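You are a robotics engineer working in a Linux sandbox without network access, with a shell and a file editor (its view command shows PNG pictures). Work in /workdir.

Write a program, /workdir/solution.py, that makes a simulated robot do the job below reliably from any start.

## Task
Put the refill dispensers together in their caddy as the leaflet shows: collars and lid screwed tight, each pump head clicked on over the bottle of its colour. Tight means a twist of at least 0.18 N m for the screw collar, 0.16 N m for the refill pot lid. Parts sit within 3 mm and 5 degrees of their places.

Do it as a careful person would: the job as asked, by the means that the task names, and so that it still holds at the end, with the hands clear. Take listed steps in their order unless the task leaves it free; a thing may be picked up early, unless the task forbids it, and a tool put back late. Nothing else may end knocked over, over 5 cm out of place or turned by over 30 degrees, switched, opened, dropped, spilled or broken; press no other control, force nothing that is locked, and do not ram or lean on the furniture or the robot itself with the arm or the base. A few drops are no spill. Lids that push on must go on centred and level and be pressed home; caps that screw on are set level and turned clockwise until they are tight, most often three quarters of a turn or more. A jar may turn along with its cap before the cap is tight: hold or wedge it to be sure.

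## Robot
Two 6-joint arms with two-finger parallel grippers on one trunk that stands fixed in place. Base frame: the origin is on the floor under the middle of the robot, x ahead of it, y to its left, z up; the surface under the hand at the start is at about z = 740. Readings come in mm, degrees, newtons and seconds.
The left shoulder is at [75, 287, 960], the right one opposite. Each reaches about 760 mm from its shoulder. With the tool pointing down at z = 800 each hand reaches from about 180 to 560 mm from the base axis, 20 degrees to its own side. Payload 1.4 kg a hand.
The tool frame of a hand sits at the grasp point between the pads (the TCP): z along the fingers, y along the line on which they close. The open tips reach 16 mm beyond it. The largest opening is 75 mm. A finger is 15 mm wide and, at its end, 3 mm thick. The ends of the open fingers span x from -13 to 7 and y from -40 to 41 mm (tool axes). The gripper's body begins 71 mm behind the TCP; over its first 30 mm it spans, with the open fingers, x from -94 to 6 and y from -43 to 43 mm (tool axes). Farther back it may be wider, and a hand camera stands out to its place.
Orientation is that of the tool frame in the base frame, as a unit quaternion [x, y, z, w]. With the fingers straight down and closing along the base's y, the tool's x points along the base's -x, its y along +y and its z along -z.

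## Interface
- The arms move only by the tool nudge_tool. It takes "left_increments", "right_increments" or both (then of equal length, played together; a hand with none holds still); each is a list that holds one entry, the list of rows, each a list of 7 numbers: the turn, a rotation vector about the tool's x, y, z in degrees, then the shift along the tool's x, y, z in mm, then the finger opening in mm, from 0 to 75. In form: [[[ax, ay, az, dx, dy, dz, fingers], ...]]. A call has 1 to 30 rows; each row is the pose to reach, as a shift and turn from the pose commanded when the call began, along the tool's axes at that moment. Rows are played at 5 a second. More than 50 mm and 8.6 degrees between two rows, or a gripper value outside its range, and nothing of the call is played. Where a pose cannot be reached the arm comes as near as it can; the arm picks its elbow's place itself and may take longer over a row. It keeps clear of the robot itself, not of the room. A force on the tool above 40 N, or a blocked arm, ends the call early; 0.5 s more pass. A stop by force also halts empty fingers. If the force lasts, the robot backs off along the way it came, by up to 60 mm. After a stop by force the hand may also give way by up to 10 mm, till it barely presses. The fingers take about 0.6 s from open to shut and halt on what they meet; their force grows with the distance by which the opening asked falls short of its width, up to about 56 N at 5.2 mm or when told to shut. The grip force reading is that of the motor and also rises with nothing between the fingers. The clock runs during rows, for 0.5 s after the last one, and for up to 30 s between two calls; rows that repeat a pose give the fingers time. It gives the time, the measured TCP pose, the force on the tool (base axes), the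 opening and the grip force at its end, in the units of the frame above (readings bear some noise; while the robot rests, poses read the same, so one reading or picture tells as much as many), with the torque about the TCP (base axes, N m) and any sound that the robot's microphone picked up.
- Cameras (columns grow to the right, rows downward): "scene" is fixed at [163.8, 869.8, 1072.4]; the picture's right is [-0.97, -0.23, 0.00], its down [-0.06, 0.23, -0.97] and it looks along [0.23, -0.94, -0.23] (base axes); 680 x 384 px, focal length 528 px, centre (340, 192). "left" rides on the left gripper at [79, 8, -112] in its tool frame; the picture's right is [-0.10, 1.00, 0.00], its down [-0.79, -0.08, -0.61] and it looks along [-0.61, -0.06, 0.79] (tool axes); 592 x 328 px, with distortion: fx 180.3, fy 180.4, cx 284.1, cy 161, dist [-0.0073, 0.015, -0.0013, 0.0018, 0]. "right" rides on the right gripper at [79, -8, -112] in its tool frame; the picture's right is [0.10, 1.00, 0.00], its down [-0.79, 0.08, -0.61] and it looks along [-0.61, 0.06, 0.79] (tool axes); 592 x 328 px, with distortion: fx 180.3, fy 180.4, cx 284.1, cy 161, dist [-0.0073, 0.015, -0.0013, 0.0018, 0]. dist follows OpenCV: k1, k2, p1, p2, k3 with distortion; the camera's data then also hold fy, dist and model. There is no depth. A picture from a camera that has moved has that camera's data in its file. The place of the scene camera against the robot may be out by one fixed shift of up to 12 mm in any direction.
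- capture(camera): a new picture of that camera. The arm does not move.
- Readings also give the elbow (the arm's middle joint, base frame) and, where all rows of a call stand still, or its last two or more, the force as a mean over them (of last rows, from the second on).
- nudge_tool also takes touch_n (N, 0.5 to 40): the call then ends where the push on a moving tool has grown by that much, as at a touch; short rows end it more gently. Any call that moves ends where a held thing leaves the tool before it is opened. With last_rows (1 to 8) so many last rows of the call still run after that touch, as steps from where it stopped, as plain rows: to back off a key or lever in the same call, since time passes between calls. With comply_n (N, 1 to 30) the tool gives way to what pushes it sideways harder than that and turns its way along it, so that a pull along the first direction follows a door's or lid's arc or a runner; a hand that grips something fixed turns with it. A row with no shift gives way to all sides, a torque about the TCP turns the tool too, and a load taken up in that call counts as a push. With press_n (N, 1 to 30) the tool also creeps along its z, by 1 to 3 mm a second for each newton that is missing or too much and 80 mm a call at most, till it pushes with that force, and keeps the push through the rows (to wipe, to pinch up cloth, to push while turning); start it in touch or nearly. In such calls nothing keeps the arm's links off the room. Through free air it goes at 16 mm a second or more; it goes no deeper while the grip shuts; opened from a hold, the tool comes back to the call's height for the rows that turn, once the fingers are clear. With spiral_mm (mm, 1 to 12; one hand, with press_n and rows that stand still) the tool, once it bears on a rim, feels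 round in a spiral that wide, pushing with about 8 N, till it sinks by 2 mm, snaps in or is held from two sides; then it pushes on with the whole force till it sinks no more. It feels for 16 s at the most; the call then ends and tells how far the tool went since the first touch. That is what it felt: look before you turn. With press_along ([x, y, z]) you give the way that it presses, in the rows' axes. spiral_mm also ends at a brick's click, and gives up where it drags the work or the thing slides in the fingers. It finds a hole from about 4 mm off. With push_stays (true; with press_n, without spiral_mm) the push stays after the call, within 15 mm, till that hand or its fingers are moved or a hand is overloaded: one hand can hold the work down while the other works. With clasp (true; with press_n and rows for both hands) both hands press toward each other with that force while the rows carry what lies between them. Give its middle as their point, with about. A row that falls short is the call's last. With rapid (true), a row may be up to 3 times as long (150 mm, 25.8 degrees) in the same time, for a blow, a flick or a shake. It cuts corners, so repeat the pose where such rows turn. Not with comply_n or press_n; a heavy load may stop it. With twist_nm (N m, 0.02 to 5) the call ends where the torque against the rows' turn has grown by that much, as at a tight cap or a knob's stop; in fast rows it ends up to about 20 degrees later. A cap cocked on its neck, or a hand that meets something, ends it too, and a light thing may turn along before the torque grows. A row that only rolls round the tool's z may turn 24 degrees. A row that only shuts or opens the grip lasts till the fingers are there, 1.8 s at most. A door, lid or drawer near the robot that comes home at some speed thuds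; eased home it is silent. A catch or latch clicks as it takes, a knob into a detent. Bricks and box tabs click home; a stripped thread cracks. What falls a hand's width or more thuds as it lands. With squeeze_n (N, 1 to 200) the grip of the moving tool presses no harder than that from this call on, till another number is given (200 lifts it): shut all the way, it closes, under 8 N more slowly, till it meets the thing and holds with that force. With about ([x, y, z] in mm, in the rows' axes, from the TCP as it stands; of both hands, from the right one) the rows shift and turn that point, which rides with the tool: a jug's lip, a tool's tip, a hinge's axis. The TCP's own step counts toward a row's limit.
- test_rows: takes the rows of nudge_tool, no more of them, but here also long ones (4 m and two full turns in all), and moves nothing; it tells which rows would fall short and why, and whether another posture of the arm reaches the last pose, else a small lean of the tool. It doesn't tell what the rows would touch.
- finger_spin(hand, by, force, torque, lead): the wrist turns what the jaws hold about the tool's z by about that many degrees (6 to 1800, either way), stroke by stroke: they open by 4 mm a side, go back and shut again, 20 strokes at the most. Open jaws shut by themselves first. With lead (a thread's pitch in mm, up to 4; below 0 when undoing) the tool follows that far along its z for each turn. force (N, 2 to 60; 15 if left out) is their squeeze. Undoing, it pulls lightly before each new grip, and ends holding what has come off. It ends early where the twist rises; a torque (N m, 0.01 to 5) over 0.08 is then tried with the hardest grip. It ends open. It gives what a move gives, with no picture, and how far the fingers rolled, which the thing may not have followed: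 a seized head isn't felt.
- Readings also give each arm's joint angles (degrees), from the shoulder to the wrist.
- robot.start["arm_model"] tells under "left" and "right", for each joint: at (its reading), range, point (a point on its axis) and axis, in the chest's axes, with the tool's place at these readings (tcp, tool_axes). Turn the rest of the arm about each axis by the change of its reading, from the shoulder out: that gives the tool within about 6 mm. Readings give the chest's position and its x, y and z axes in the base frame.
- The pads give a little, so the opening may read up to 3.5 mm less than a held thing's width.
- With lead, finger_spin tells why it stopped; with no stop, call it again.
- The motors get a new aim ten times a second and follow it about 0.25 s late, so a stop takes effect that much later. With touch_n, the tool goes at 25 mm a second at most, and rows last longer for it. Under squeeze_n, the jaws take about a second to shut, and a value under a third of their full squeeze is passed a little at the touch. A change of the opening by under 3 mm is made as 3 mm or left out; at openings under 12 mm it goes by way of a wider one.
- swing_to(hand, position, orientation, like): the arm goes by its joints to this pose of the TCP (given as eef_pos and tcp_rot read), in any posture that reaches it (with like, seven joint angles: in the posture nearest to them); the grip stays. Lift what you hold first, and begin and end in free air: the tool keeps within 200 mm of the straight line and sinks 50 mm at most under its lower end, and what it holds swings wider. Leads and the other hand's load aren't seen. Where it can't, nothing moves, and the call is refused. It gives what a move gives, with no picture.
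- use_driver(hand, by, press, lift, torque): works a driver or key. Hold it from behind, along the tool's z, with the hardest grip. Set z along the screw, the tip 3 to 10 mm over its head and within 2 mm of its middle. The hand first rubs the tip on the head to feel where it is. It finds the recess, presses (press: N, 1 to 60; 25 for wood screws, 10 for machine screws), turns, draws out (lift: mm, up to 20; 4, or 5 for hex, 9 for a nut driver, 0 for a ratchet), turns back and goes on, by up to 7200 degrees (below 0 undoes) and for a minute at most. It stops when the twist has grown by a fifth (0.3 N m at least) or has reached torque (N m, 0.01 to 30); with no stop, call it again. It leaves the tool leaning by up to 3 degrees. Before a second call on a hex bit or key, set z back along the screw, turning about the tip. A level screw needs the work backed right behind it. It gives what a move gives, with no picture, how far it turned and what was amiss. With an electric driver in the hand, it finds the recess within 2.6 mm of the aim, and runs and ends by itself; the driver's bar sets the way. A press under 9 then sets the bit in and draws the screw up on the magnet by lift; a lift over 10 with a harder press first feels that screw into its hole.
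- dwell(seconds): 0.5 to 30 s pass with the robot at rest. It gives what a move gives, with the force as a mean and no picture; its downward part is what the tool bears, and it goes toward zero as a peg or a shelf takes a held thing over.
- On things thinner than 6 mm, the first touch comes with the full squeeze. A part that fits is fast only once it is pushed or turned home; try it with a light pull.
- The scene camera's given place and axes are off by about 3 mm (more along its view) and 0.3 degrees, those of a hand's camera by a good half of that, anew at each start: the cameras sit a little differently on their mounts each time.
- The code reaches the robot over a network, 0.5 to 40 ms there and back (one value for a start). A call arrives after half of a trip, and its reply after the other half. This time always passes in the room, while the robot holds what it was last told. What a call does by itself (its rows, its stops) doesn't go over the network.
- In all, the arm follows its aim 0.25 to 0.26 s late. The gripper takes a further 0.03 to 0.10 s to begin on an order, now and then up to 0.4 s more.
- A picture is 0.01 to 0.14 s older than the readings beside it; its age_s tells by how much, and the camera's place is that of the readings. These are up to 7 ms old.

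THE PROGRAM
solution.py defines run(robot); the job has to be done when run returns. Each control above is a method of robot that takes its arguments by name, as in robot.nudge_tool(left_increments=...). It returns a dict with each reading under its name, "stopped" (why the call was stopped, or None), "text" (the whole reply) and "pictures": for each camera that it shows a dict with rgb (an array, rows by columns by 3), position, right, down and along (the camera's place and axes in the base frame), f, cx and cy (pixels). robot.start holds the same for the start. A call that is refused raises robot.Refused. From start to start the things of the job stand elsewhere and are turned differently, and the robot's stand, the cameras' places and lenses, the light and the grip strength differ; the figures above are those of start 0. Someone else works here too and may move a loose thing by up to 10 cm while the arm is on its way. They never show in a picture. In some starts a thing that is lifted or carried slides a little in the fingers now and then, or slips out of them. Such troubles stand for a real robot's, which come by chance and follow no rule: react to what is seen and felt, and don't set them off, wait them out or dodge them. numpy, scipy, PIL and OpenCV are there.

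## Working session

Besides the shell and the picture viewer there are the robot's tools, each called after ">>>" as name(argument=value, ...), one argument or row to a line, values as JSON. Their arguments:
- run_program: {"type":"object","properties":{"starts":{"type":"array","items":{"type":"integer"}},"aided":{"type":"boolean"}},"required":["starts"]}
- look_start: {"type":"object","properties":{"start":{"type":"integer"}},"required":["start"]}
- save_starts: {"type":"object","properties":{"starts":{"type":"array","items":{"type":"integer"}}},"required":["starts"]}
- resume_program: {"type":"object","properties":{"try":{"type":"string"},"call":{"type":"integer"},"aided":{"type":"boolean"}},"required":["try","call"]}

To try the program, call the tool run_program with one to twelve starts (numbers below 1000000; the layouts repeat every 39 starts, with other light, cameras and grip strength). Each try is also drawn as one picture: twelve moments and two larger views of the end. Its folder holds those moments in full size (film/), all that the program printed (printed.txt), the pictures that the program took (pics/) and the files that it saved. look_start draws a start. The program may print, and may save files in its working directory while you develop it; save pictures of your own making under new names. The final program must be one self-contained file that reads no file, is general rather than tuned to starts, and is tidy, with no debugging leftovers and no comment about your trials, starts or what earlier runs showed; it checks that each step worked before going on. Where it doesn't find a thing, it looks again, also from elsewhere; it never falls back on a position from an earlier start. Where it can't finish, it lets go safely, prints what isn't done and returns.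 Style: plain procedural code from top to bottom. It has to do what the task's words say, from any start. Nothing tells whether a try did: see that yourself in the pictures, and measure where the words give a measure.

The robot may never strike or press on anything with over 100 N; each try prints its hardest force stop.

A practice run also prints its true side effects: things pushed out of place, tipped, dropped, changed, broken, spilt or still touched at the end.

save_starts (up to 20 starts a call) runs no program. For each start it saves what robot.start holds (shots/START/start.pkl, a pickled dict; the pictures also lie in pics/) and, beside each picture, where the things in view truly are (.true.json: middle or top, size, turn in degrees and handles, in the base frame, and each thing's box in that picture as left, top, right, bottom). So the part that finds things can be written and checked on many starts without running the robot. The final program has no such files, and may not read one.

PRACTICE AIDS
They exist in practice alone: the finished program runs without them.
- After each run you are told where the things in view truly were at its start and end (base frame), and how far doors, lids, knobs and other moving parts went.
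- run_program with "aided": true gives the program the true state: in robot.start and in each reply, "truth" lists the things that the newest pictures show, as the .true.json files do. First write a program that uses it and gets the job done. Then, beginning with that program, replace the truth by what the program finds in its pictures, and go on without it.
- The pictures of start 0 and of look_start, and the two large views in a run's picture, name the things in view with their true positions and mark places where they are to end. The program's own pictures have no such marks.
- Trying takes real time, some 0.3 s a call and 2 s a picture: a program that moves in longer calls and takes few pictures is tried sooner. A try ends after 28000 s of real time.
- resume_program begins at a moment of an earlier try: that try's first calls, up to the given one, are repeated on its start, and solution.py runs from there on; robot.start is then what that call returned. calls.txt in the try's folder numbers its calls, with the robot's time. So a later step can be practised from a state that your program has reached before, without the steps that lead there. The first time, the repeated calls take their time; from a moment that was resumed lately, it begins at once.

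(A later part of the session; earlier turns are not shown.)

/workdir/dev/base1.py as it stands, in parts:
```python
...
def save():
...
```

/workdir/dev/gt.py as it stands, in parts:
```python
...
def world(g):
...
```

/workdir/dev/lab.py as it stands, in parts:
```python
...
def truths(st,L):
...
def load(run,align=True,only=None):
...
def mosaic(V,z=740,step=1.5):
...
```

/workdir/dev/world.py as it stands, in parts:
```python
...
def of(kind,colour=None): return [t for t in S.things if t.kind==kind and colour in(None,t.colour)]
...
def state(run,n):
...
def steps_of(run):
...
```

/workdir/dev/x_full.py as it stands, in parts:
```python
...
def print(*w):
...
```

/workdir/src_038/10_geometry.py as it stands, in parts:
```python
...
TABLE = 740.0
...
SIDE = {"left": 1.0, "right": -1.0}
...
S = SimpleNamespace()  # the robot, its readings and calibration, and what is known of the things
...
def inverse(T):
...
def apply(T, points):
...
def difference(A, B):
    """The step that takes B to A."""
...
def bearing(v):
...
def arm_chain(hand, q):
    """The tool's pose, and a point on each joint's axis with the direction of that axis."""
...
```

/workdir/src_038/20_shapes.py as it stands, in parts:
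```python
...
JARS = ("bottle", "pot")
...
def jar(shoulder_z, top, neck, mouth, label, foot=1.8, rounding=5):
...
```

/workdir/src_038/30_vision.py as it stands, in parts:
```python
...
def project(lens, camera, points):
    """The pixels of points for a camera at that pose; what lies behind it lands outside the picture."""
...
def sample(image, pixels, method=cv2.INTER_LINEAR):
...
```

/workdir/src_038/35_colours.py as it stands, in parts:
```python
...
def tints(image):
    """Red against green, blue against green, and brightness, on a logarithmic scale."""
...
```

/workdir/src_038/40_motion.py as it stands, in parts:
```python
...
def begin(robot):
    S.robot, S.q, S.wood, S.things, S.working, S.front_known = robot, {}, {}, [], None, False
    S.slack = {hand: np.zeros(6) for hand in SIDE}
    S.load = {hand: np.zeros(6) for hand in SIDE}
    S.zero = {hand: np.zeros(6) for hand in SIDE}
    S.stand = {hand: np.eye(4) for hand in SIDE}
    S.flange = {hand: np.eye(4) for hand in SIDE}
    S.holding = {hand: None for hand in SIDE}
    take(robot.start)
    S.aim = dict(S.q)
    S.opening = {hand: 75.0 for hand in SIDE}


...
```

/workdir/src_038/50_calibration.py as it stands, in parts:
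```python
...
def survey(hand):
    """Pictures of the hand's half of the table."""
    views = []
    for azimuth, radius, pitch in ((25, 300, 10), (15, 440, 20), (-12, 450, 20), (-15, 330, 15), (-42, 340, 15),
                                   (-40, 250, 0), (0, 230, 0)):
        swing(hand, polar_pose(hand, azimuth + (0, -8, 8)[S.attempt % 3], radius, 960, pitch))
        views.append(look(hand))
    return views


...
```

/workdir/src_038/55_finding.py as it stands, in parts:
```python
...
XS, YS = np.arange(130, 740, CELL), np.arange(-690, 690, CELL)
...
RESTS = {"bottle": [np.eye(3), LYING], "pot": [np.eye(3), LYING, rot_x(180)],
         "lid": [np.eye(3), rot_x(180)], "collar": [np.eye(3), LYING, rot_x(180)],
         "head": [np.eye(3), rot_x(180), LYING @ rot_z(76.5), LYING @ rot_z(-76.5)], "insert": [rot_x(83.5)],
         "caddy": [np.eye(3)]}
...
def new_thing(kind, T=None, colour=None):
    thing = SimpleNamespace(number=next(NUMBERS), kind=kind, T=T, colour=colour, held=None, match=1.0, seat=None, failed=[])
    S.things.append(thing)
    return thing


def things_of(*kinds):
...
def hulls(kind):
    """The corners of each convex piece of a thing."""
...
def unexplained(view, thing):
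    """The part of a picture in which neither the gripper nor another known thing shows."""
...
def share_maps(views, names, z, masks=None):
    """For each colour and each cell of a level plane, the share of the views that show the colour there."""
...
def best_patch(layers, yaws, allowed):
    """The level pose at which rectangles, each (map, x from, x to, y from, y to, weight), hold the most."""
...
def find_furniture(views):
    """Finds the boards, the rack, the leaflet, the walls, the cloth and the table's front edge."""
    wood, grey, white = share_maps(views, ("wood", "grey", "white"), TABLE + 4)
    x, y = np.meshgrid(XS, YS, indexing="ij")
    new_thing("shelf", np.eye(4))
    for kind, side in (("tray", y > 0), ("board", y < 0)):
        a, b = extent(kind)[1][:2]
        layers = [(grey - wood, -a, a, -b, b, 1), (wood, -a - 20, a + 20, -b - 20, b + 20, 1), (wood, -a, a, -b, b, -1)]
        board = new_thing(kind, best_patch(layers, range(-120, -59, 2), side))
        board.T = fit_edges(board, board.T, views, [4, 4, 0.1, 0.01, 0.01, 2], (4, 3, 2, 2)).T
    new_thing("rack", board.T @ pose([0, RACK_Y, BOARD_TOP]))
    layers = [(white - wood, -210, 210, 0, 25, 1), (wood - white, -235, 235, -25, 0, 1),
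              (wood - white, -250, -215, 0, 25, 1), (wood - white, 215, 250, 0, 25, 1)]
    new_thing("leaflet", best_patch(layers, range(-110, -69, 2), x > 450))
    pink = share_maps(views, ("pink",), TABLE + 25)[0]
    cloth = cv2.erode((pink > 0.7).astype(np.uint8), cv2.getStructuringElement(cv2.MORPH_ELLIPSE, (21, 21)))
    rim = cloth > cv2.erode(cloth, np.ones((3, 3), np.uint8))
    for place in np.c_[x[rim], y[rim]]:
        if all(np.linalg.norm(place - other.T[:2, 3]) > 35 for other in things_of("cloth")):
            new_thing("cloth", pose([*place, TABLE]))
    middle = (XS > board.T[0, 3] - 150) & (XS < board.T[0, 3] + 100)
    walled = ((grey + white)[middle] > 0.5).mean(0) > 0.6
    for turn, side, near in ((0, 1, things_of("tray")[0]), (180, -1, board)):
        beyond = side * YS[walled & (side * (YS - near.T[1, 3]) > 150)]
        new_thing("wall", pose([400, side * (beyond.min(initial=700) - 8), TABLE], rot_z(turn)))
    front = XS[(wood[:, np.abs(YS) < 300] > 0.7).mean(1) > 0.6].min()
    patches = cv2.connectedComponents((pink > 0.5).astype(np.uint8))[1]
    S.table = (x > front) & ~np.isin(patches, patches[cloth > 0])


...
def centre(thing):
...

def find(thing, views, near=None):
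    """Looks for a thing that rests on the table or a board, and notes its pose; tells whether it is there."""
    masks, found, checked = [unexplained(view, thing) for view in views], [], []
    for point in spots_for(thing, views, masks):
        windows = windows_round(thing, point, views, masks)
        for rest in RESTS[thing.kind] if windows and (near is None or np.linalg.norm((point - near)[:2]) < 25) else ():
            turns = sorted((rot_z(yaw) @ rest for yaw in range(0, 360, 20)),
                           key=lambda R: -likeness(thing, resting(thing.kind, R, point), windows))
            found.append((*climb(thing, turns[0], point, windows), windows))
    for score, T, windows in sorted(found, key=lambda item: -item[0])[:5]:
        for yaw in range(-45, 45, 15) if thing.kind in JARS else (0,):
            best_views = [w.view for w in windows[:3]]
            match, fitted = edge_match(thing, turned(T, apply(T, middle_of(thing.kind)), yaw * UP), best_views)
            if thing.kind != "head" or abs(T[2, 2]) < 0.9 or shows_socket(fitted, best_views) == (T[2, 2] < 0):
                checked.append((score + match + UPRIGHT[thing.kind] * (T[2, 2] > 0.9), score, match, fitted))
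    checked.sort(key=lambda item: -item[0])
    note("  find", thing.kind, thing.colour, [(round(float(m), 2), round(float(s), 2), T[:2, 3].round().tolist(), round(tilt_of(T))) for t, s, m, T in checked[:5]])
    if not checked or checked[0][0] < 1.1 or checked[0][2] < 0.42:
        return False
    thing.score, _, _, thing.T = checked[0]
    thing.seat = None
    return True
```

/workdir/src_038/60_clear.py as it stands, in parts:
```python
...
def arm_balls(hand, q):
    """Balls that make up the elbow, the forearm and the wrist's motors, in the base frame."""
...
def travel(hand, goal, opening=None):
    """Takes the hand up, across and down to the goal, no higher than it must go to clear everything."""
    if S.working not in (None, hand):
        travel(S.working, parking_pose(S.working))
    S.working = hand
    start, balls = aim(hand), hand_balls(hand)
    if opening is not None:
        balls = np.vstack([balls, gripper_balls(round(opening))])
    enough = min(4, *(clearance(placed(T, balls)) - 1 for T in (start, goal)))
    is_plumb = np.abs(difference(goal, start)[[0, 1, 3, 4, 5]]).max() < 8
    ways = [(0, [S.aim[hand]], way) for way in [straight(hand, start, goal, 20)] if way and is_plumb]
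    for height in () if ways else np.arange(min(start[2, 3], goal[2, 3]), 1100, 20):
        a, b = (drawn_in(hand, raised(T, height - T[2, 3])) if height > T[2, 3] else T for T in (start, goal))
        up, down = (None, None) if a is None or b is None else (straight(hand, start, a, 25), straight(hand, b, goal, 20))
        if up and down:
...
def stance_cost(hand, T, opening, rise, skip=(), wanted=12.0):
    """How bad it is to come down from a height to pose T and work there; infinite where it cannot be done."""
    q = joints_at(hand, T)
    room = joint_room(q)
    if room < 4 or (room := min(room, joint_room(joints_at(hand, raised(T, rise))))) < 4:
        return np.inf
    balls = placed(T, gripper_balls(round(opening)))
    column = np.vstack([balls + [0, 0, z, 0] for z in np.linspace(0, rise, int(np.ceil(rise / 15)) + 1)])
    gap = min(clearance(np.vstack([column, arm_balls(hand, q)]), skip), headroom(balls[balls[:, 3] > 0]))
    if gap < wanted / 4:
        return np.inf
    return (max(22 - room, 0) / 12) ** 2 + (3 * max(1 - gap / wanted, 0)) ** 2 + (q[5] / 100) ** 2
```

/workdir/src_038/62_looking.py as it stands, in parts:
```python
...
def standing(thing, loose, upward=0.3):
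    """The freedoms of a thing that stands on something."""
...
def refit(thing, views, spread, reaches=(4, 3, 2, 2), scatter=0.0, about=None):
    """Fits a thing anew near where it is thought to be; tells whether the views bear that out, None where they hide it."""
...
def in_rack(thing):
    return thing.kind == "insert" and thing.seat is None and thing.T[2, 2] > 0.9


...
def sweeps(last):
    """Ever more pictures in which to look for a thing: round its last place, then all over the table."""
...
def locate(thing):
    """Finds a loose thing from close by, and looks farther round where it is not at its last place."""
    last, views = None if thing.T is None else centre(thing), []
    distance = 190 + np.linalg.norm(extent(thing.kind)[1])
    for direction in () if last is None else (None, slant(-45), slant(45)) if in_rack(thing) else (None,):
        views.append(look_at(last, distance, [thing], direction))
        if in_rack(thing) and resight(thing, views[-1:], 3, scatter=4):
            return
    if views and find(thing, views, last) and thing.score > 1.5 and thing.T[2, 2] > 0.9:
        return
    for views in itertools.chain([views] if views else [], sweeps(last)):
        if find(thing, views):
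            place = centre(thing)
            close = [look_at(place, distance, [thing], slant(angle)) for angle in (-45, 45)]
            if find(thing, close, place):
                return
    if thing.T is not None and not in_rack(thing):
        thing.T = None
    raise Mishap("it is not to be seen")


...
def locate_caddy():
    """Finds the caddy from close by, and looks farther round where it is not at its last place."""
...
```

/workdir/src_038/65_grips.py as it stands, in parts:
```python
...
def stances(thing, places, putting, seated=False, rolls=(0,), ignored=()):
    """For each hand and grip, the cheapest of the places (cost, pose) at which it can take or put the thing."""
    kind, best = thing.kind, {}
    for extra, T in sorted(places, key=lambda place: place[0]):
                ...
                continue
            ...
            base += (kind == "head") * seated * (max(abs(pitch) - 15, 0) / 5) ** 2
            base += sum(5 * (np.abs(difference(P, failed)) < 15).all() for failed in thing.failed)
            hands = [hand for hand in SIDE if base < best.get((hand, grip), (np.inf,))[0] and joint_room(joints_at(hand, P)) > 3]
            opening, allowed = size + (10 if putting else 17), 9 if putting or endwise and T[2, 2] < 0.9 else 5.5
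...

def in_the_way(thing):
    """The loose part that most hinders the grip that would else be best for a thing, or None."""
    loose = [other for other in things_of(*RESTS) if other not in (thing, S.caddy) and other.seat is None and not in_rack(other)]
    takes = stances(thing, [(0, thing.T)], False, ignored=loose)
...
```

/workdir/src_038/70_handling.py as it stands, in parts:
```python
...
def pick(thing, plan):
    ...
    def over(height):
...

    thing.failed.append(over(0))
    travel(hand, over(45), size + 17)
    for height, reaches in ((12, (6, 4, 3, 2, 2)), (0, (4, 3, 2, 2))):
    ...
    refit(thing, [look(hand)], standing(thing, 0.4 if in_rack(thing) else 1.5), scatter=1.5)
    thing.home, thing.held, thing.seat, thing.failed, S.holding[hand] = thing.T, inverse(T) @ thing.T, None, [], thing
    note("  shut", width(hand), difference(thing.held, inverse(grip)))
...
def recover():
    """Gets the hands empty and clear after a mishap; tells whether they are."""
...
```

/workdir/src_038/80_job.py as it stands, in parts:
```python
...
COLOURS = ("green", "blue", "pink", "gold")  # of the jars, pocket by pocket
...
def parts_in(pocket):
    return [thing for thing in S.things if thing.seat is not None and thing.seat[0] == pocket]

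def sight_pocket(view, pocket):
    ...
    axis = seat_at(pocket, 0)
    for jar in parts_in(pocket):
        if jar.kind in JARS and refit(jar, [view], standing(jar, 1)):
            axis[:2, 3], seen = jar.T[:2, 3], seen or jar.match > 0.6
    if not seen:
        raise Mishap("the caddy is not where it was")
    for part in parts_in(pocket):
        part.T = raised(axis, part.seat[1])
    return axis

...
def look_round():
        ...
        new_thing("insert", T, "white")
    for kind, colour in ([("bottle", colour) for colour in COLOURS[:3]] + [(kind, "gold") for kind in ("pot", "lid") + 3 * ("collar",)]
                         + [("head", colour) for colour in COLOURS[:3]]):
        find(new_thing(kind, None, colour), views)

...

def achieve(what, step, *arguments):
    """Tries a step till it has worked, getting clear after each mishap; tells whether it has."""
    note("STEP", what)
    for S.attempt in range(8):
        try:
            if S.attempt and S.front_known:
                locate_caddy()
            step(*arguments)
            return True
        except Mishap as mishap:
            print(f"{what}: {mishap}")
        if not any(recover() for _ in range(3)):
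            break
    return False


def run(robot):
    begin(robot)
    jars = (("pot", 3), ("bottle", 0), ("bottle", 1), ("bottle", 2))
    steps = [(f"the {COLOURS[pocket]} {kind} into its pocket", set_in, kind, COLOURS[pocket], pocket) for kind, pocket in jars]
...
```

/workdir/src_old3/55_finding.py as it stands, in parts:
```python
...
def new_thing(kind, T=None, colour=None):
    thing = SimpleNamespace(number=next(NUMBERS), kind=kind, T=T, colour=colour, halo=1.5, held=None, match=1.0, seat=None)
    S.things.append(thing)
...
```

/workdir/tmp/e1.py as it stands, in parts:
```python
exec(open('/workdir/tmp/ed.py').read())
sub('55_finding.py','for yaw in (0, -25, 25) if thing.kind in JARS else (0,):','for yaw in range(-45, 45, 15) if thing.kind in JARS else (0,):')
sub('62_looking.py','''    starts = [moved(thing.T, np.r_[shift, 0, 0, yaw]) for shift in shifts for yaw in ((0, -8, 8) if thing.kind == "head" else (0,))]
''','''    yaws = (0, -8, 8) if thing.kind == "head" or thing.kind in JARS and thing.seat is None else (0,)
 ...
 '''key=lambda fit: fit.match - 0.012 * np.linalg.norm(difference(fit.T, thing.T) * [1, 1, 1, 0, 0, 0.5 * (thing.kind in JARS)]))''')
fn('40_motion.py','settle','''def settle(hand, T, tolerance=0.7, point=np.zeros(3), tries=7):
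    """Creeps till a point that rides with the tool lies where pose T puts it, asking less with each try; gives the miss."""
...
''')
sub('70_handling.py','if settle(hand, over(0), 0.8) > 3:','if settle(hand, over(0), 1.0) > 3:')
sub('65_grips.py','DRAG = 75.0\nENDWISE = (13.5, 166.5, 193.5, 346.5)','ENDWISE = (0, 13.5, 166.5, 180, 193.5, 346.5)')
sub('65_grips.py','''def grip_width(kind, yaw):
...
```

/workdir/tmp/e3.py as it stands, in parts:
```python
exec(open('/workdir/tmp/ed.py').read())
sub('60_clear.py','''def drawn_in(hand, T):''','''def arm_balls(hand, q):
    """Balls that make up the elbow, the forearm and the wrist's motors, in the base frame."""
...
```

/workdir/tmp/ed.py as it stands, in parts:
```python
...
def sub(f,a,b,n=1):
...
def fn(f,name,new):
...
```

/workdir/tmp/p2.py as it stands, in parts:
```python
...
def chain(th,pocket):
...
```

```bash
cd /workdir; export OMP_NUM_THREADS=1 OPENBLAS_NUM_THREADS=1; rm -f tmp/a.png; cat > tmp/fu.py <<'E'
exec(open('/workdir/dev/lab.py').read()); exec(open('/workdir/dev/world.py').read())
def note(*w): pass
def survey_of(r):
    n=[s for s in steps_of(r) if 'caddy to' in s[1]][0][0]
    D,V=load(r,False,list(range(1,n))); state(r,n); return D,V
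def draw(im,step):
    H,W=im.shape[:2]
    f=lambda p:(int(W-1-(p[1]+650)/step),int(H-1-(p[0]-100)/step))
    for t in things_of('tray','board','leaflet','wall'):
        pts=apply(t.T,hulls(t.kind)[0])[[0,2,6,4]]
        cv2.polylines(im,[np.array([f(p) for p in pts])],True,(255,0,0),1)
    return im
if __name__=='__main__' and len(sys.argv)>1:
    rows=[]
    for r in sys.argv[1:]:
        D,V=survey_of(r)
        m=draw(mosaic(V,744,2.0),2.0)
        wood,grey,white=share_maps(V,('wood','grey','white'),744)
        c=(np.dstack([wood,white,grey])*255).astype(np.uint8)[::-1,::-1]
        c=cv2.resize(c,None,fx=1.5,fy=1.5); c=np.pad(c,((0,m.shape[0]-c.shape[0]),(0,0),(0,0)))
        rows.append(np.hstack([m,c])); print(r,S.wood)
    Image.fromarray(np.vstack(rows)).save('/workdir/tmp/a.png')
E
python3 tmp/fu.py 038_start57 038_start29 038_start147 038_start25
```

```text
038_start57 {'left': array([ 0.13, -0.22,  5.03], dtype=float32), 'right': array([ 0.12, -0.21,  4.86], dtype=float32)}
038_start29 {'left': array([ 0.16, -0.3 ,  4.9 ], dtype=float32), 'right': array([ 0.14, -0.29,  4.75], dtype=float32)}
038_start147 {'left': array([ 0.17, -0.27,  4.98], dtype=float32), 'right': array([ 0.16, -0.27,  4.88], dtype=float32)}
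038_start25 {'left': array([ 0.1 , -0.22,  5.06], dtype=float32), 'right': array([ 0.13, -0.23,  5.09], dtype=float32)}
```

View /workdir/tmp/a.png

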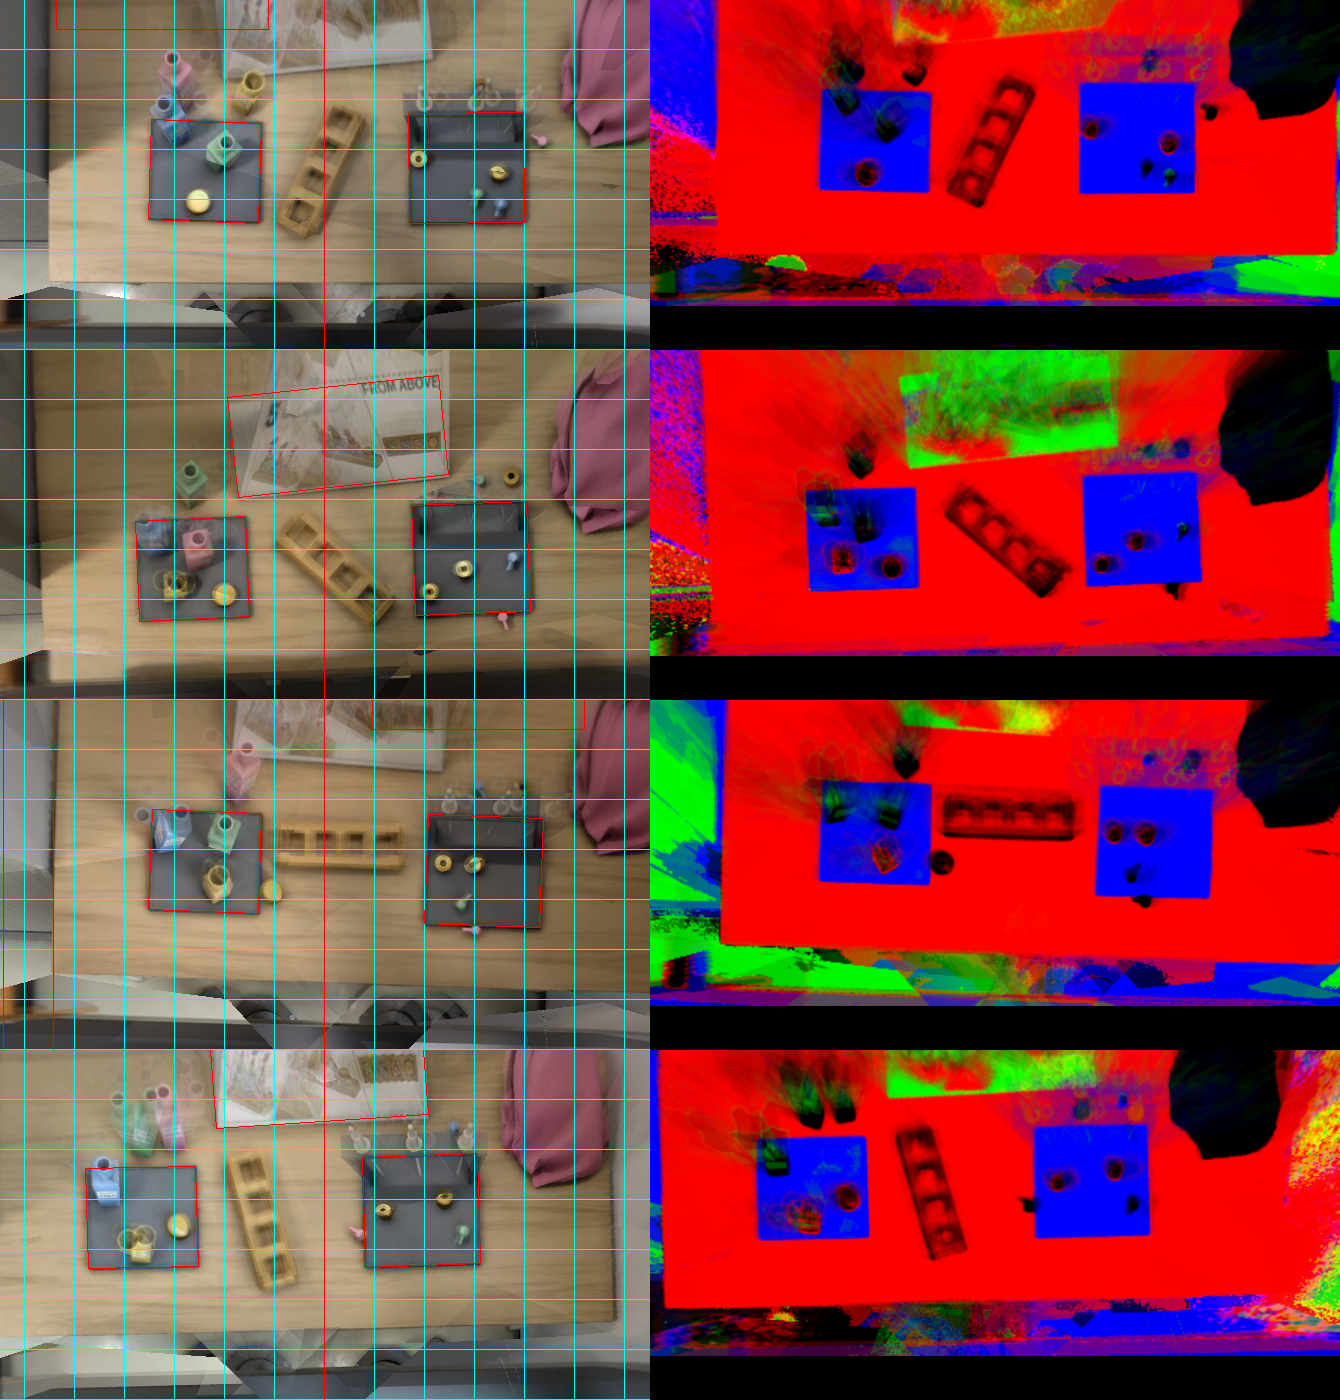

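```bash
cd /workdir; export OMP_NUM_THREADS=1 OPENBLAS_NUM_THREADS=1; rm -f tmp/a.png; cat > tmp/a.py <<'E'
import sys; sys.argv=sys.argv[:1]
exec(open('/workdir/tmp/fu.py').read())
ims=[]
for r in ['038_start57','038_start29','038_start147','038_start25','038_start24','038_start21','037_start72','037_start18','037_start12','038_start31','037_start104','038_start22']:
    D,V=survey_of(r)
    grid = np.stack(np.broadcast_arrays(XS[:, None], YS[None, :], 744.), -1); tot=0;W=0
    for v in V:
        red, blue, light = np.moveaxis(tints(cv2.GaussianBlur(v.image, (0, 0), 0.7)) - S.wood[v.hand], -1, 0)
        ray = v.camera[:3, 3] - grid; st = np.maximum(ray[..., 2], 0) / np.linalg.norm(ray, axis=2)
        px=project(v.lens,v.camera,grid); w=st**3*(st>.25)*(sample(v.free,px)==255)
        tot=tot+w*sample((blue-red).astype(np.float32),px); W=W+w
    m=tot/(W+1e-3); warmth=np.mean([S.wood[h][0]-S.wood[h][1] for h in SIDE])
    im=np.zeros(m.shape+(3,),np.uint8)
    for t,c in [(-9,(90,40,0)),(-.1,(160,100,40)),(-.05,(200,150,90)),(.05,(255,0,0)),(.1,(255,255,0)),(.15,(0,200,0)),(.2,(0,200,255)),(.3,(0,0,255))]: im[m>t]=c
    im=np.ascontiguousarray(im[::-1,::-1]); cv2.putText(im,f'{r[9:]} {warmth:.2f}',(150,195),0,.6,(255,255,255),2); ims.append(np.pad(im,((2,2),(2,2),(0,0))))
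Image.fromarray(np.vstack([np.hstack(ims[i:i+3]) for i in range(0,12,3)])).save('/workdir/tmp/a.png')
E
python3 tmp/a.py
```

```text
(no output)
```

View /workdir/tmp/a.png

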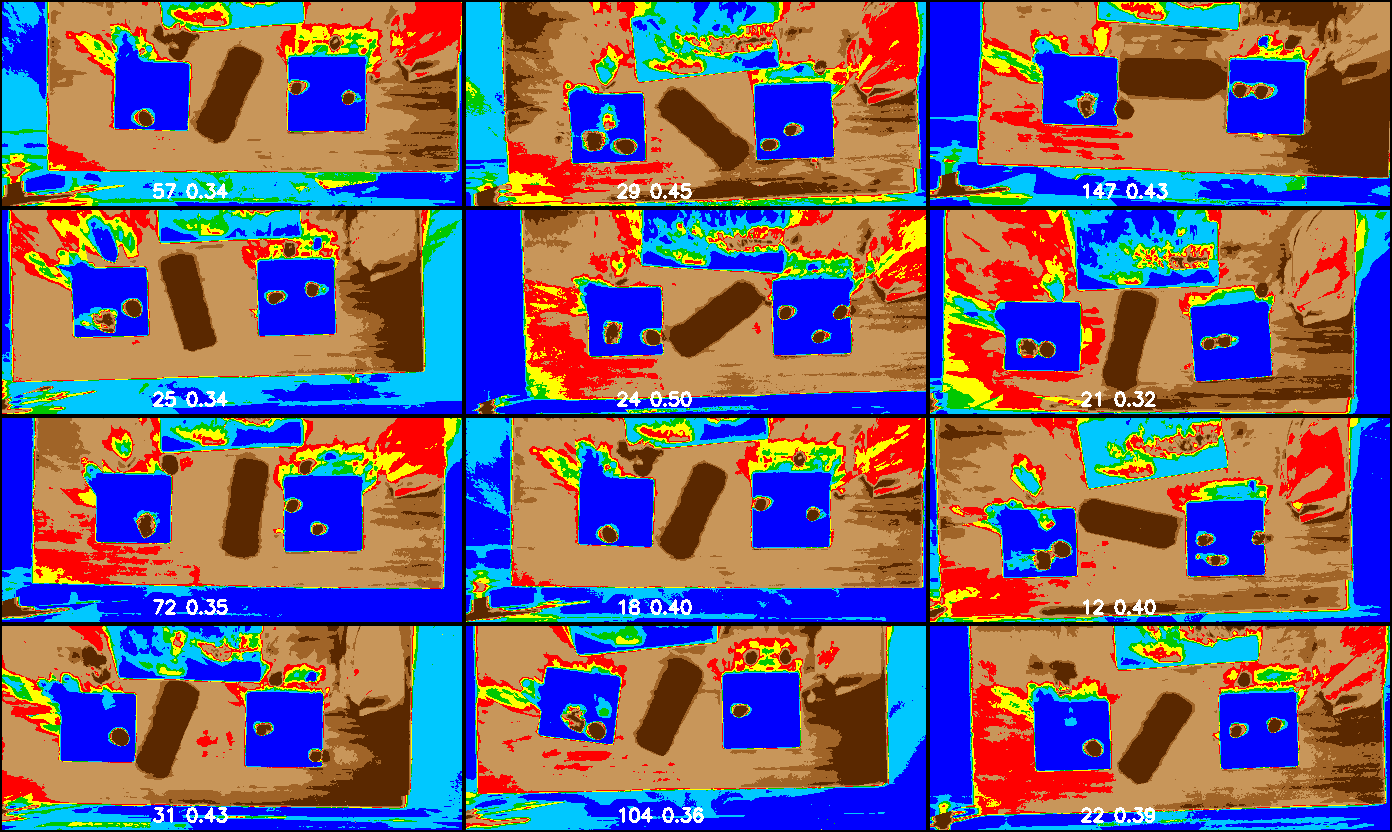

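```bash
cd /workdir; export OMP_NUM_THREADS=1 OPENBLAS_NUM_THREADS=1; python3 - <<'E'
import pickle,numpy as np
np.set_printoptions(precision=1,suppress=True,linewidth=200)
D=pickle.load(open('runs/036_start54/log.pkl','rb'))
for l in D['log'][37:46]:
    if l['call']!='capture': print(l['n'],l['right_joint angles'],l['right_elbow'],l['right_eef_pos'],l['right_wrist_force'],[x[:60] for x in l['text'].split('\n') if 'lean' in x or 'stopped' in x])
E
head -20 runs/036_start54/full.txt | cut -c1-200; grep -n '"wood"\|"grey"\|"white"' src/*.py | cut -c1-160
```

```text
39 [-31.5, 20.8, 0.0, 143.6, -22.9, 61.9, -37.8] [157.1, -360.0, 1207.0] [391.5, -439.5, 782.5] [0.0, -0.2, -1.4] []
41 [-51.7, 7.3, 0.0, 128.2, 31.0, 57.9, 38.2] [93.0, -342.1, 1222.0] [321.5, -451.5, 886.2] [-1.8, 4.1, 0.0] []
42 [-63.3, 24.5, 0.0, 131.3, 25.1, 55.7, 81.7] [118.1, -416.0, 1200.0] [299.6, -488.1, 814.8] [-1.3, 2.6, -1.2] ['the right forearm leant on something, up to 19 N', 'stopped in row 23 (right hand): the arm was blocked; the com']
43 [-63.4, 24.5, 0.0, 131.3, 25.0, 55.7, 81.7] [118.1, -416.0, 1200.0] [299.4, -488.4, 814.7] [0.4, -0.6, -0.2] []
44 [-63.4, 24.5, 0.0, 131.2, 25.1, 55.7, 81.7] [118.1, -416.0, 1200.0] [299.5, -488.5, 814.7] [-1.1, 1.0, 0.9] []
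45 [-63.4, 19.6, 0.0, 129.8, 31.8, 55.7, 81.8] [109.0, -397.0, 1209.0] [299.1, -487.5, 841.8] [0.1, 1.9, -3.4] ['the right forearm leant on something, up to 5 N']
46 [-26.8, 12.8, 0.0, 150.6, -30.6, 95.2, 3.2] [129.8, -335.0, 1217.1] [368.8, -469.8, 804.4] [0.7, -1.4, -0.8] []
[0] == checkpoint 600 the blue head on its bottle 0
[0] STEP the blue head on its bottle
[2]   find head blue [(0.62, 0.7, [566.0, -356.0], 90), (0.42, 0.66, [554.0, -345.0], 90)]
[2]   find head blue [(0.62, 0.7, [566.0, -356.0], 90), (0.42, 0.66, [554.0, -345.0], 90)]
[6]   find head blue [(0.89, 0.68, [556.0, -354.0], 180), (0.59, 0.64, [564.0, -358.0], 90), (0.53, 0.64, [551.0, -348.0], 90)]
[6]  plan head blue [ 555.57 -354.34  749.  ] 180 144 11 61 [((39.0), 'right', (262, (-180.0), 0), (262, (-180.0), 0), ([ 390., -450.,  758.]), 180)]
[8]   refit head 89 0.95 -0.015 [ 0.95  0.03 -0.   -0.   -0.   -0.71]
[8]   refit head 89 0.95 -0.017 [ 0.   -0.   -0.01 -0.   -0.   -0.12]
[10]   refit head 90 0.94 -0.024 [-0.19 -0.46 -0.01 -0.01 -0.01  0.25]
[10]   refit head 178 0.93 -0.022 [ 0.11  0.22 -0.14 -0.   -0.01 -0.34]
[13]   refit head 72 0.94 -0.035 [-1.9   0.18 -0.02  0.   -0.   -0.62]
[13]   shut 16.8 [0.08 1.77 3.1  0.24 0.06 0.55]
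[15]   load head 72 0.98 -0.043 [ 0.02  0.06  0.03  0.02  0.02 -0.04] 16.8
[18]   load head 72 0.94 -0.026 [-0.02  0.13 -0.07 -0.02 -0.04  0.04] 16.8
[24]   find head blue [(0.84, 0.68, [389.0, -451.0], 180), (0.66, 0.66, [398.0, -453.0], 90), (0.49, 0.65, [393.0, -443.0], 90)]
[24]   find head blue [(0.84, 0.68, [389.0, -451.0], 180), (0.66, 0.66, [398.0, -453.0], 90), (0.49, 0.65, [393.0, -443.0], 90)]
[28]   find head blue [(0.88, 0.47, [389.0, -451.0], 180), (0.67, 0.46, [398.0, -455.0], 90), (0.46, 0.43, [384.0, -444.0], 90)]
[28]  plan head blue [ 389.01 -451.07  749.  ] 180 -3 33 61 [((30.0), 'right', (166.5, (-135.0), 0), (166.5, (-127.5), 0), ([ 292.21, -484.5 ,  748.99]), 90)]
[30]   refit head 91 0.9 -0.019 [-2.09  0.28 -0.03  0.02 -0.    2.76]
[30]   refit head 91 0.91 -0.019 [ 0.    0.01 -0.01  0.02 -0.   -0.08]
src/35_colours.py:27:                 "wood": (np.abs(red) < 0.12) & (np.abs(blue + 0.03) < 0.21),
src/35_colours.py:28:                 "grey": neutral & (light < -0.15), "white": neutral & (light >= -0.15)}
src/55_finding.py:79:    wood, grey, white = share_maps(views, ("wood", "grey", "white"), TABLE + 4)
src/80_job.py:197:        new_thing("insert", T, "white")
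```

```bash
cd /workdir; export OMP_NUM_THREADS=1 OPENBLAS_NUM_THREADS=1; python3 - <<'E'
exec(open('/workdir/dev/lab.py').read()); exec(open('/workdir/dev/world.py').read())
for r,s,n,h in(('036_start54',600,42,'right'),('038_start57',83,97,'left')):
    D=pickle.load(open(f'runs/{r}/log.pkl','rb')); state(r,s)
    q=np.delete(D['log'][n-1][h+'_joint angles'],2); print([w.T[1,3] for w in of('wall')],of('board')[0].T[:2,3]); print(arm_balls(h,q)); print(arm_chain(h,q)[2])
E
```

```text
[np.float64(595.0), np.float64(-631.0)] [ 406.43 -259.24]
[[ 115.36 -425.95 1198.83   55.  ]
 [ 148.92 -495.15 1098.87   45.  ]
 [ 182.48 -564.35  998.91   45.  ]
 [ 204.25 -609.    921.24   42.  ]]
[[ 0.    0.    1.  ]
 [ 0.89  0.45  0.  ]
 [ 0.89  0.45  0.  ]
 [ 0.89  0.45  0.  ]
 [-0.45  0.89  0.02]
 [ 0.5   0.26 -0.83]]
[np.float64(692.0), np.float64(-679.0)] [ 462.78 -285.33]
[[ 215.96  390.47 1171.33   55.  ]
 [ 323.11  450.37 1142.39   45.  ]
 [ 430.26  510.27 1113.46   45.  ]
 [ 466.25  529.35 1030.74   42.  ]]
[[-0.   -0.   -1.  ]
 [-0.49  0.87  0.  ]
 [-0.49  0.87  0.  ]
 [-0.49  0.87  0.  ]
 [ 0.86  0.49 -0.17]
 [-0.01  0.34  0.94]]
```

```bash
cd /workdir; export OMP_NUM_THREADS=1 OPENBLAS_NUM_THREADS=1; python3 - <<'E'
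exec(open('/workdir/tmp/ed.py').read())
sub('35_colours.py','''                 "wood": (np.abs(red) < 0.12) & (np.abs(blue + 0.03) < 0.21),
                 "grey": neutral & (light < -0.15), "white": neutral & (light >= -0.15)}''',
'''                 "wood": (blue - red < 0.12) & (np.abs(red) < 0.15), "pale": blue - red > 0.14,
                 "grey": neutral & (light < -0.15), "white": neutral & (light >= -0.15)}''')
sub('55_finding.py','''wood, grey, white = share_maps(views, ("wood", "grey", "white"), TABLE + 4)''','''wood, grey, pale = share_maps(views, ("wood", "grey", "pale"), TABLE + 4)''')
sub('55_finding.py','''    layers = [(white - wood, -210, 210, 0, 25, 1), (wood - white, -235, 235, -25, 0, 1),
              (wood - white, -250, -215, 0, 25, 1), (wood - white, 215, 250, 0, 25, 1)]
    new_thing("leaflet", best_patch(layers, range(-110, -69, 2), x > 450))''',
'''    layers = [(pale - wood, -210, 210, 0, 25, 1), (wood - pale, -235, 235, -25, 0, 1),
              (wood - pale, -250, -215, 0, 25, 1), (wood - pale, 215, 250, 0, 25, 1)]
    new_thing("leaflet", best_patch(layers, range(-110, -69, 2), x > board.T[0, 3] + 120))''')
sub('55_finding.py','''    walled = ((grey + white)[middle] > 0.5).mean(0) > 0.6''','''    walled = (pale[middle] > 0.5).mean(0) > 0.5''')
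sub('55_finding.py','''beyond.min(initial=700) - 8)''','''beyond.min(initial=700) - 15)''')
E
cat > tmp/a.py <<'E'
import sys; sys.argv=sys.argv[:1]
exec(open('/workdir/tmp/fu.py').read())
for r in sorted(glob.glob('runs/03[78]_*')):
    r=r[5:]; D,V=survey_of(r); old={k:of(k)[0].T for k in('tray','board','leaflet')}
    S.things=[S.caddy]; find_furniture(V)
    w=of('wall'); b=of('board')[0].T; lf=of('leaflet')[0].T
    print(r[9:],'L',round(w[0].T[1,3]-b[1,3]),'R',round(w[1].T[1,3]-b[1,3]),round(w[1].T[1,3]),'front',round(XS[S.table.any(1)].min()-b[0,3]),'leaf',(lf-b)[:2,3].round(),round(bearing(lf[:,0])),[difference(of(k)[0].T,old[k])[[0,1,5]].round().tolist() for k in old],len(of('cloth')))
E
python3 tmp/a.py
```

```text
104 L 842 R -367 -564 front -229 leaf [185. 341.] -84 [[-0.0, -1.0, -0.0], [-0.0, -0.0, 0.0], [-6.0, 0.0, 0.0]] 13
108 L 849 R -364 -685 front -214 leaf [212. 294.] -94 [[-0.0, -0.0, -0.0], [0.0, 0.0, 0.0], [-6.0, -3.0, 0.0]] 12
11 L 846 R -366 -567 front -223 leaf [203. 273.] -96 [[0.0, 0.0, 0.0], [0.0, 0.0, 0.0], [-3.0, 3.0, 0.0]] 16
12 L 849 R -366 -564 front -218 leaf [181. 201.] -80 [[0.0, 0.0, 0.0], [0.0, 0.0, 0.0], [-6.0, -3.0, 0.0]] 16
13 L 851 R -361 -675 front -223 leaf [191. 281.] -92 [[0.0, -0.0, -0.0], [0.0, 0.0, 0.0], [-6.0, 6.0, -2.0]] 16
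18 L 827 R -382 -669 front -224 leaf [196. 278.] -84 [[0.0, 0.0, 0.0], [0.0, 0.0, 0.0], [-6.0, 12.0, 0.0]] 14
45 L 839 R -370 -672 front -219 leaf [216. 218.] -84 [[0.0, 0.0, 0.0], [0.0, 0.0, 0.0], [-3.0, -6.0, 0.0]] 13
62 L 843 R -366 -564 front -229 leaf [182. 321.] -90 [[0.0, 0.0, 0.0], [0.0, 0.0, 0.0], [-3.0, 0.0, 0.0]] 12
67 L 843 R -363 -603 front -232 leaf [194. 294.] -84 [[0.0, 0.0, -0.0], [0.0, -0.0, 0.0], [-6.0, 0.0, 0.0]] 12
72 L 856 R -350 -624 front -207 leaf [195. 274.] -88 [[-0.0, -0.0, 0.0], [0.0, 0.0, 0.0], [-6.0, 3.0, 0.0]] 14
93 L 845 R -367 -627 front -221 leaf [160. 263.] -92 [[0.0, 0.0, 0.0], [0.0, 0.0, 0.0], [0.0, 3.0, 0.0]] 18
94 L 842 R -364 -570 front -222 leaf [207. 227.] -94 [[0.0, 0.0, 0.0], [0.0, 0.0, 0.0], [-3.0, 0.0, 0.0]] 16
106 L 848 R -364 -606 front -235 leaf [194. 299.] -84 [[-0.0, 0.0, -0.0], [0.0, 0.0, 0.0], [-6.0, 3.0, 0.0]] 12
147 L 848 R -365 -685 front -215 leaf [214. 293.] -94 [[-0.0, 0.0, -0.0], [0.0, 0.0, 0.0], [-69.0, 282.0, -4.0]] 12
19 L 848 R -358 -573 front -215 leaf [205. 257.] -82 [[0.0, 0.0, 0.0], [0.0, 0.0, 0.0], [-3.0, -3.0, -2.0]] 13
21 L 848 R -355 -570 front -203 leaf [160. 251.] -88 [[0.0, -2.0, 0.0], [0.0, 0.0, 0.0], [-3.0, 0.0, 0.0]] 16
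22 L 849 R -363 -660 front -233 leaf [196. 213.] -86 [[0.0, 0.0, 0.0], [0.0, 0.0, 0.0], [-6.0, 0.0, 0.0]] 15
24 L 846 R -337 -685 front -231 leaf [144. 300.] -92 [[0.0, 0.0, 0.0], [0.0, 0.0, 0.0], [0.0, 3.0, 0.0]] 10
25 L 842 R -367 -561 front -230 leaf [172. 200.] -86 [[0.0, 0.0, 0.0], [0.0, 0.0, 0.0], [-6.0, 3.0, 0.0]] 12
27 L 849 R -360 -663 front -227 leaf [205. 303.] -102 [[0.0, 0.0, 0.0], [0.0, 0.0, 0.0], [-3.0, 0.0, 0.0]] 12
29 L 853 R -362 -657 front -230 leaf [139. 262.] -84 [[0.0, 0.0, 0.0], [0.0, 0.0, 0.0], [-6.0, 6.0, 0.0]] 17
31 L 843 R -370 -528 front -224 leaf [148. 287.] -92 [[-0.0, 0.0, 0.0], [0.0, 0.0, 0.0], [-3.0, 0.0, 0.0]] 16
50 L 843 R -366 -567 front -227 leaf [205. 276.] -96 [[0.0, 0.0, 0.0], [0.0, 0.0, 0.0], [-3.0, 0.0, 0.0]] 16
57 L 825 R -384 -669 front -225 leaf [198. 273.] -84 [[0.0, 0.0, 0.0], [0.0, 0.0, 0.0], [-78.0, -336.0, 6.0]] 14
```

```bash
cd /workdir; export OMP_NUM_THREADS=1 OPENBLAS_NUM_THREADS=1; cat > tmp/a.py <<'E'
import sys; part=int(sys.argv[1]); sys.argv=sys.argv[:1]
exec(open('/workdir/tmp/fu.py').read())
for r in sorted(glob.glob('runs/03[78]_*'))[part::2]:
    r=r[5:]; D,V=survey_of(r)
    n=V[-1].n; tr=truths(D['start'],D['log'][:n]); tr=[t for t in tr if t['name'] in('refill pot lid','screw collar')]
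    gold=of('lid')+of('collar')
    for t in gold: t.T=None
    off=None; out=[]
    cad=[t for t in truths(D['start'],D['log'][:n]) if t['name']=='bottle caddy'][0]; off=centre(S.caddy)-cad['centre']
    for t in tr:
        p=np.array(t['centre'])+off; s=[]
        for th in gold[:2]:
            ok=find(th,V,p); s.append(round(float(th.score),2) if ok else 0); th.T=None
        out.append((t['name'][-3:],*s))
    print(r[9:],sorted(out),flush=True)
E
(python3 tmp/a.py 0 > tmp/o0.txt &  python3 tmp/a.py 1 > tmp/o1.txt; wait); cat tmp/o0.txt tmp/o1.txt
```

```text
104 [('lar', 0, 1.71), ('lar', 0, 1.89), ('lar', 1.29, 1.89), ('lid', 1.81, 0)]
11 [('lar', 0, 1.75), ('lar', 0, 1.77), ('lar', 0, 1.81), ('lid', 1.67, 0)]
13 [('lar', 0, 1.68), ('lar', 0, 1.83), ('lar', 1.12, 1.92), ('lid', 1.86, 1.25)]
45 [('lar', 0, 1.75), ('lar', 0, 1.82), ('lar', 0, 1.83), ('lid', 1.56, 0)]
67 [('lar', 0, 1.73), ('lar', 0, 1.78), ('lar', 1.4, 1.66), ('lid', 1.53, 0)]
93 [('lar', 0, 1.69), ('lar', 0, 1.75), ('lar', 0, 1.8), ('lid', 1.9, 0)]
106 [('lar', 0, 1.81), ('lar', 0, 1.82), ('lar', 1.31, 1.64), ('lid', 1.31, 0)]
19 [('lar', 0, 1.82), ('lar', 0, 1.84), ('lar', 1.21, 1.81), ('lid', 1.95, 0)]
22 [('lar', 0, 1.78), ('lar', 0, 1.82), ('lar', 1.22, 1.83), ('lid', 1.77, 0)]
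25 [('lar', 0, 1.72), ('lar', 0, 1.78), ('lar', 1.42, 1.92), ('lid', 1.61, 0)]
29 [('lar', 0, 1.84), ('lar', 0, 1.87), ('lar', 0, 1.91), ('lid', 1.69, 0)]
50 [('lar', 0, 1.76), ('lar', 0, 1.82), ('lar', 0, 1.84), ('lid', 1.76, 1.22)]
108 [('lar', 0, 1.78), ('lar', 0, 1.83), ('lar', 1.4, 1.92), ('lid', 1.96, 0)]
12 [('lar', 0, 1.66), ('lar', 0, 1.78), ('lar', 0, 1.81), ('lid', 1.53, 0)]
18 [('lar', 0, 1.69), ('lar', 0, 1.73), ('lar', 0, 1.85), ('lid', 1.74, 0)]
62 [('lar', 0, 1.8), ('lar', 0, 1.8), ('lar', 0, 1.85), ('lid', 1.75, 1.24)]
72 [('lar', 0, 1.71), ('lar', 0, 1.75), ('lar', 0, 1.83), ('lid', 1.88, 1.23)]
94 [('lar', 0, 1.84), ('lar', 0, 1.85), ('lar', 0, 1.86), ('lid', 1.93, 0)]
147 [('lar', 0, 1.86), ('lar', 1.2, 1.9), ('lar', 1.43, 1.91), ('lid', 1.96, 0)]
21 [('lar', 0, 1.87), ('lar', 0, 1.89), ('lar', 0, 1.91), ('lid', 1.87, 0)]
24 [('lar', 0, 1.74), ('lar', 0, 1.79), ('lar', 0, 1.8), ('lid', 1.69, 1.2)]
27 [('lar', 0, 1.81), ('lar', 0, 1.86), ('lar', 1.15, 1.8), ('lid', 1.7, 0)]
31 [('lar', 0, 1.77), ('lar', 1.1, 1.82), ('lar', 1.2, 1.91), ('lid', 1.83, 0)]
57 [('lar', 0, 1.78), ('lar', 0, 1.86), ('lar', 1.12, 1.72), ('lid', 1.67, 0)]
```

```bash
cd /workdir; export OMP_NUM_THREADS=1 OPENBLAS_NUM_THREADS=1; python3 - <<'E'
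exec(open('/workdir/tmp/ed.py').read())
# variation across attempts
sub('40_motion.py','''    S.robot, S.q, S.wood, S.things, S.working, S.front_known = robot, {}, {}, [], None, False
''','''    S.robot, S.q, S.wood, S.things, S.working, S.front_known = robot, {}, {}, [], None, False
    S.visited, S.failed = [], []  # the poses that this attempt at a step has gone to, and those of its failed attempts
''')
sub('60_clear.py','''    S.working = hand
''','''    S.working = hand
    S.visited.append(goal)
''')
sub('60_clear.py','''    return (max(22 - room, 0) / 12) ** 2 + (3 * max(1 - gap / wanted, 0)) ** 2 + (q[5] / 100) ** 2''',
'''    failures = sum(np.linalg.norm((T - failed)[:2, 3]) < 12 and np.abs(T - failed)[:3, :3].max() < 0.2 for failed in S.failed)
    return (max(22 - room, 0) / 12) ** 2 + (3 * max(1 - gap / wanted, 0)) ** 2 + (q[5] / 100) ** 2 + 3 * failures''')
sub('65_grips.py','''            base += sum(5 * (np.abs(difference(P, failed)) < 15).all() for failed in thing.failed)
''','')
sub('70_handling.py','''    thing.failed.append(over(0))
''','')
sub('70_handling.py','''thing.home, thing.held, thing.seat, thing.failed, S.holding[hand] = thing.T, inverse(T) @ thing.T, None, [], thing''',
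'''thing.home, thing.held, thing.seat, S.holding[hand] = thing.T, inverse(T) @ thing.T, None, thing''')
sub('55_finding.py',', seat=None, failed=[])',', seat=None)')
fn('80_job.py','achieve','''
def achieve(what, step, *arguments):
    """Tries a step till it has worked, getting clear and going about it differently after each mishap; tells whether it has."""
    note("STEP", what)
    S.failed = []
    for S.attempt in range(8):
        try:
            S.visited = []
            if S.attempt and S.front_known:
                locate_caddy()
            step(*arguments)
            return True
        except Mishap as mishap:
            print(f"{what}: {mishap}")
        S.failed += S.visited
        if not any(recover() for _ in range(3)):
            break
    return False
''')
sub('50_calibration.py','azimuth + (0, -8, 8)[S.attempt % 3]','azimuth - 6 * (S.attempt % 3)')
# finding
sub('55_finding.py','''def find(thing, views, near=None):''','''def find_all(things, views):
    """Finds things afresh, each in what those before it leave unexplained."""
    for thing in things:
        thing.T = None
    for thing in things:
        find(thing, views)


def find(thing, views, near=None):''')
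sub('80_job.py','''    for kind, colour in ([("bottle", colour) for colour in COLOURS[:3]] + [(kind, "gold") for kind in ("pot", "lid") + 3 * ("collar",)]
                         + [("head", colour) for colour in COLOURS[:3]]):
        find(new_thing(kind, None, colour), views)''','''    kinds = ["bottle"] * 3 + ["pot"] + ["collar"] * 3 + ["lid"] + ["head"] * 3
    find_all([new_thing(kind, None, colour) for kind, colour in zip(kinds, COLOURS + ("gold",) * 4 + COLOURS[:3])], views)''')
sub('62_looking.py','''    return thing.kind == "insert" and thing.seat is None and thing.T[2, 2] > 0.9''','''    return thing.kind == "insert" and thing.seat is None and thing.T is not None and thing.T[2, 2] > 0.9


def loose_parts():
    return [thing for thing in S.things if thing.colour and thing.seat is None and thing.held is None and not in_rack(thing)]''')
sub('62_looking.py','''    for views in itertools.chain([views] if views else [], sweeps(last)):
        if find(thing, views):''','''    all_views = []
    for views in itertools.chain([views] if views else [], sweeps(last)):
        all_views += views
        if find(thing, views):''')
sub('62_looking.py','''    if thing.T is not None and not in_rack(thing):
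        thing.T = None
''','''    find_all([part for part in loose_parts() if part.colour == thing.colour], all_views)
''')
sub('65_grips.py','''    loose = [other for other in things_of(*RESTS) if other not in (thing, S.caddy) and other.seat is None and not in_rack(other)]''',
'''    loose = [other for other in loose_parts() if other is not thing and other.T is not None]''')
# any part may bear out the pocket
sub('80_job.py','''    return [thing for thing in S.things if thing.seat is not None and thing.seat[0] == pocket]''','''    return sorted((thing for thing in S.things if thing.seat is not None and thing.seat[0] == pocket), key=lambda part: part.seat[1])''')
sub('80_job.py','''    for jar in parts_in(pocket):
        if jar.kind in JARS and refit(jar, [view], standing(jar, 1)):
            axis[:2, 3], seen = jar.T[:2, 3], seen or jar.match > 0.6''','''    for part in parts_in(pocket):
        if (part.kind in JARS or part.kind in ("lid", "collar") and not seen) and refit(part, [view], standing(part, 1)):
            axis[:2, 3], seen = part.T[:2, 3], seen or part.match > 0.6''')
E
grep -n "SimpleNamespace" src/*.py | head -20
```

```text
src/10_geometry.py:7:from types import SimpleNamespace
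src/10_geometry.py:24:S = SimpleNamespace()  # the robot, its readings and calibration, and what is known of the things
src/30_vision.py:46:    view = SimpleNamespace(hand=hand, lens=lens, q=q, image=lens["rgb"].astype(np.float32), masks=None, vivid=None,
src/30_vision.py:147:    return SimpleNamespace(T=T, size=size, information=information[:6, :6], count=len(miss),
src/50_calibration.py:40:    caddy = SimpleNamespace(kind="caddy")
src/55_finding.py:16:    thing = SimpleNamespace(number=next(NUMBERS), kind=kind, T=T, colour=colour, held=None, match=1.0, seat=None)
src/55_finding.py:158:            windows.append(SimpleNamespace(view=view, corner=low, open=mask[cut], padded=np.pad(colour, 3).astype(np.float32),
src/65_grips.py:100:    plan = SimpleNamespace(cost=np.inf)
src/65_grips.py:104:            plan = SimpleNamespace(cost=cost + more, hand=hand, take=take, put=put, goal=T,
src/65_grips.py:145:    kind, room, best, rolls = thing.kind, room_map(thing), SimpleNamespace(cost=np.inf), (0,)
src/70_handling.py:175:        relay = plan_relay(thing, takes, ends) if plan.cost > 14 else SimpleNamespace(cost=np.inf)
```

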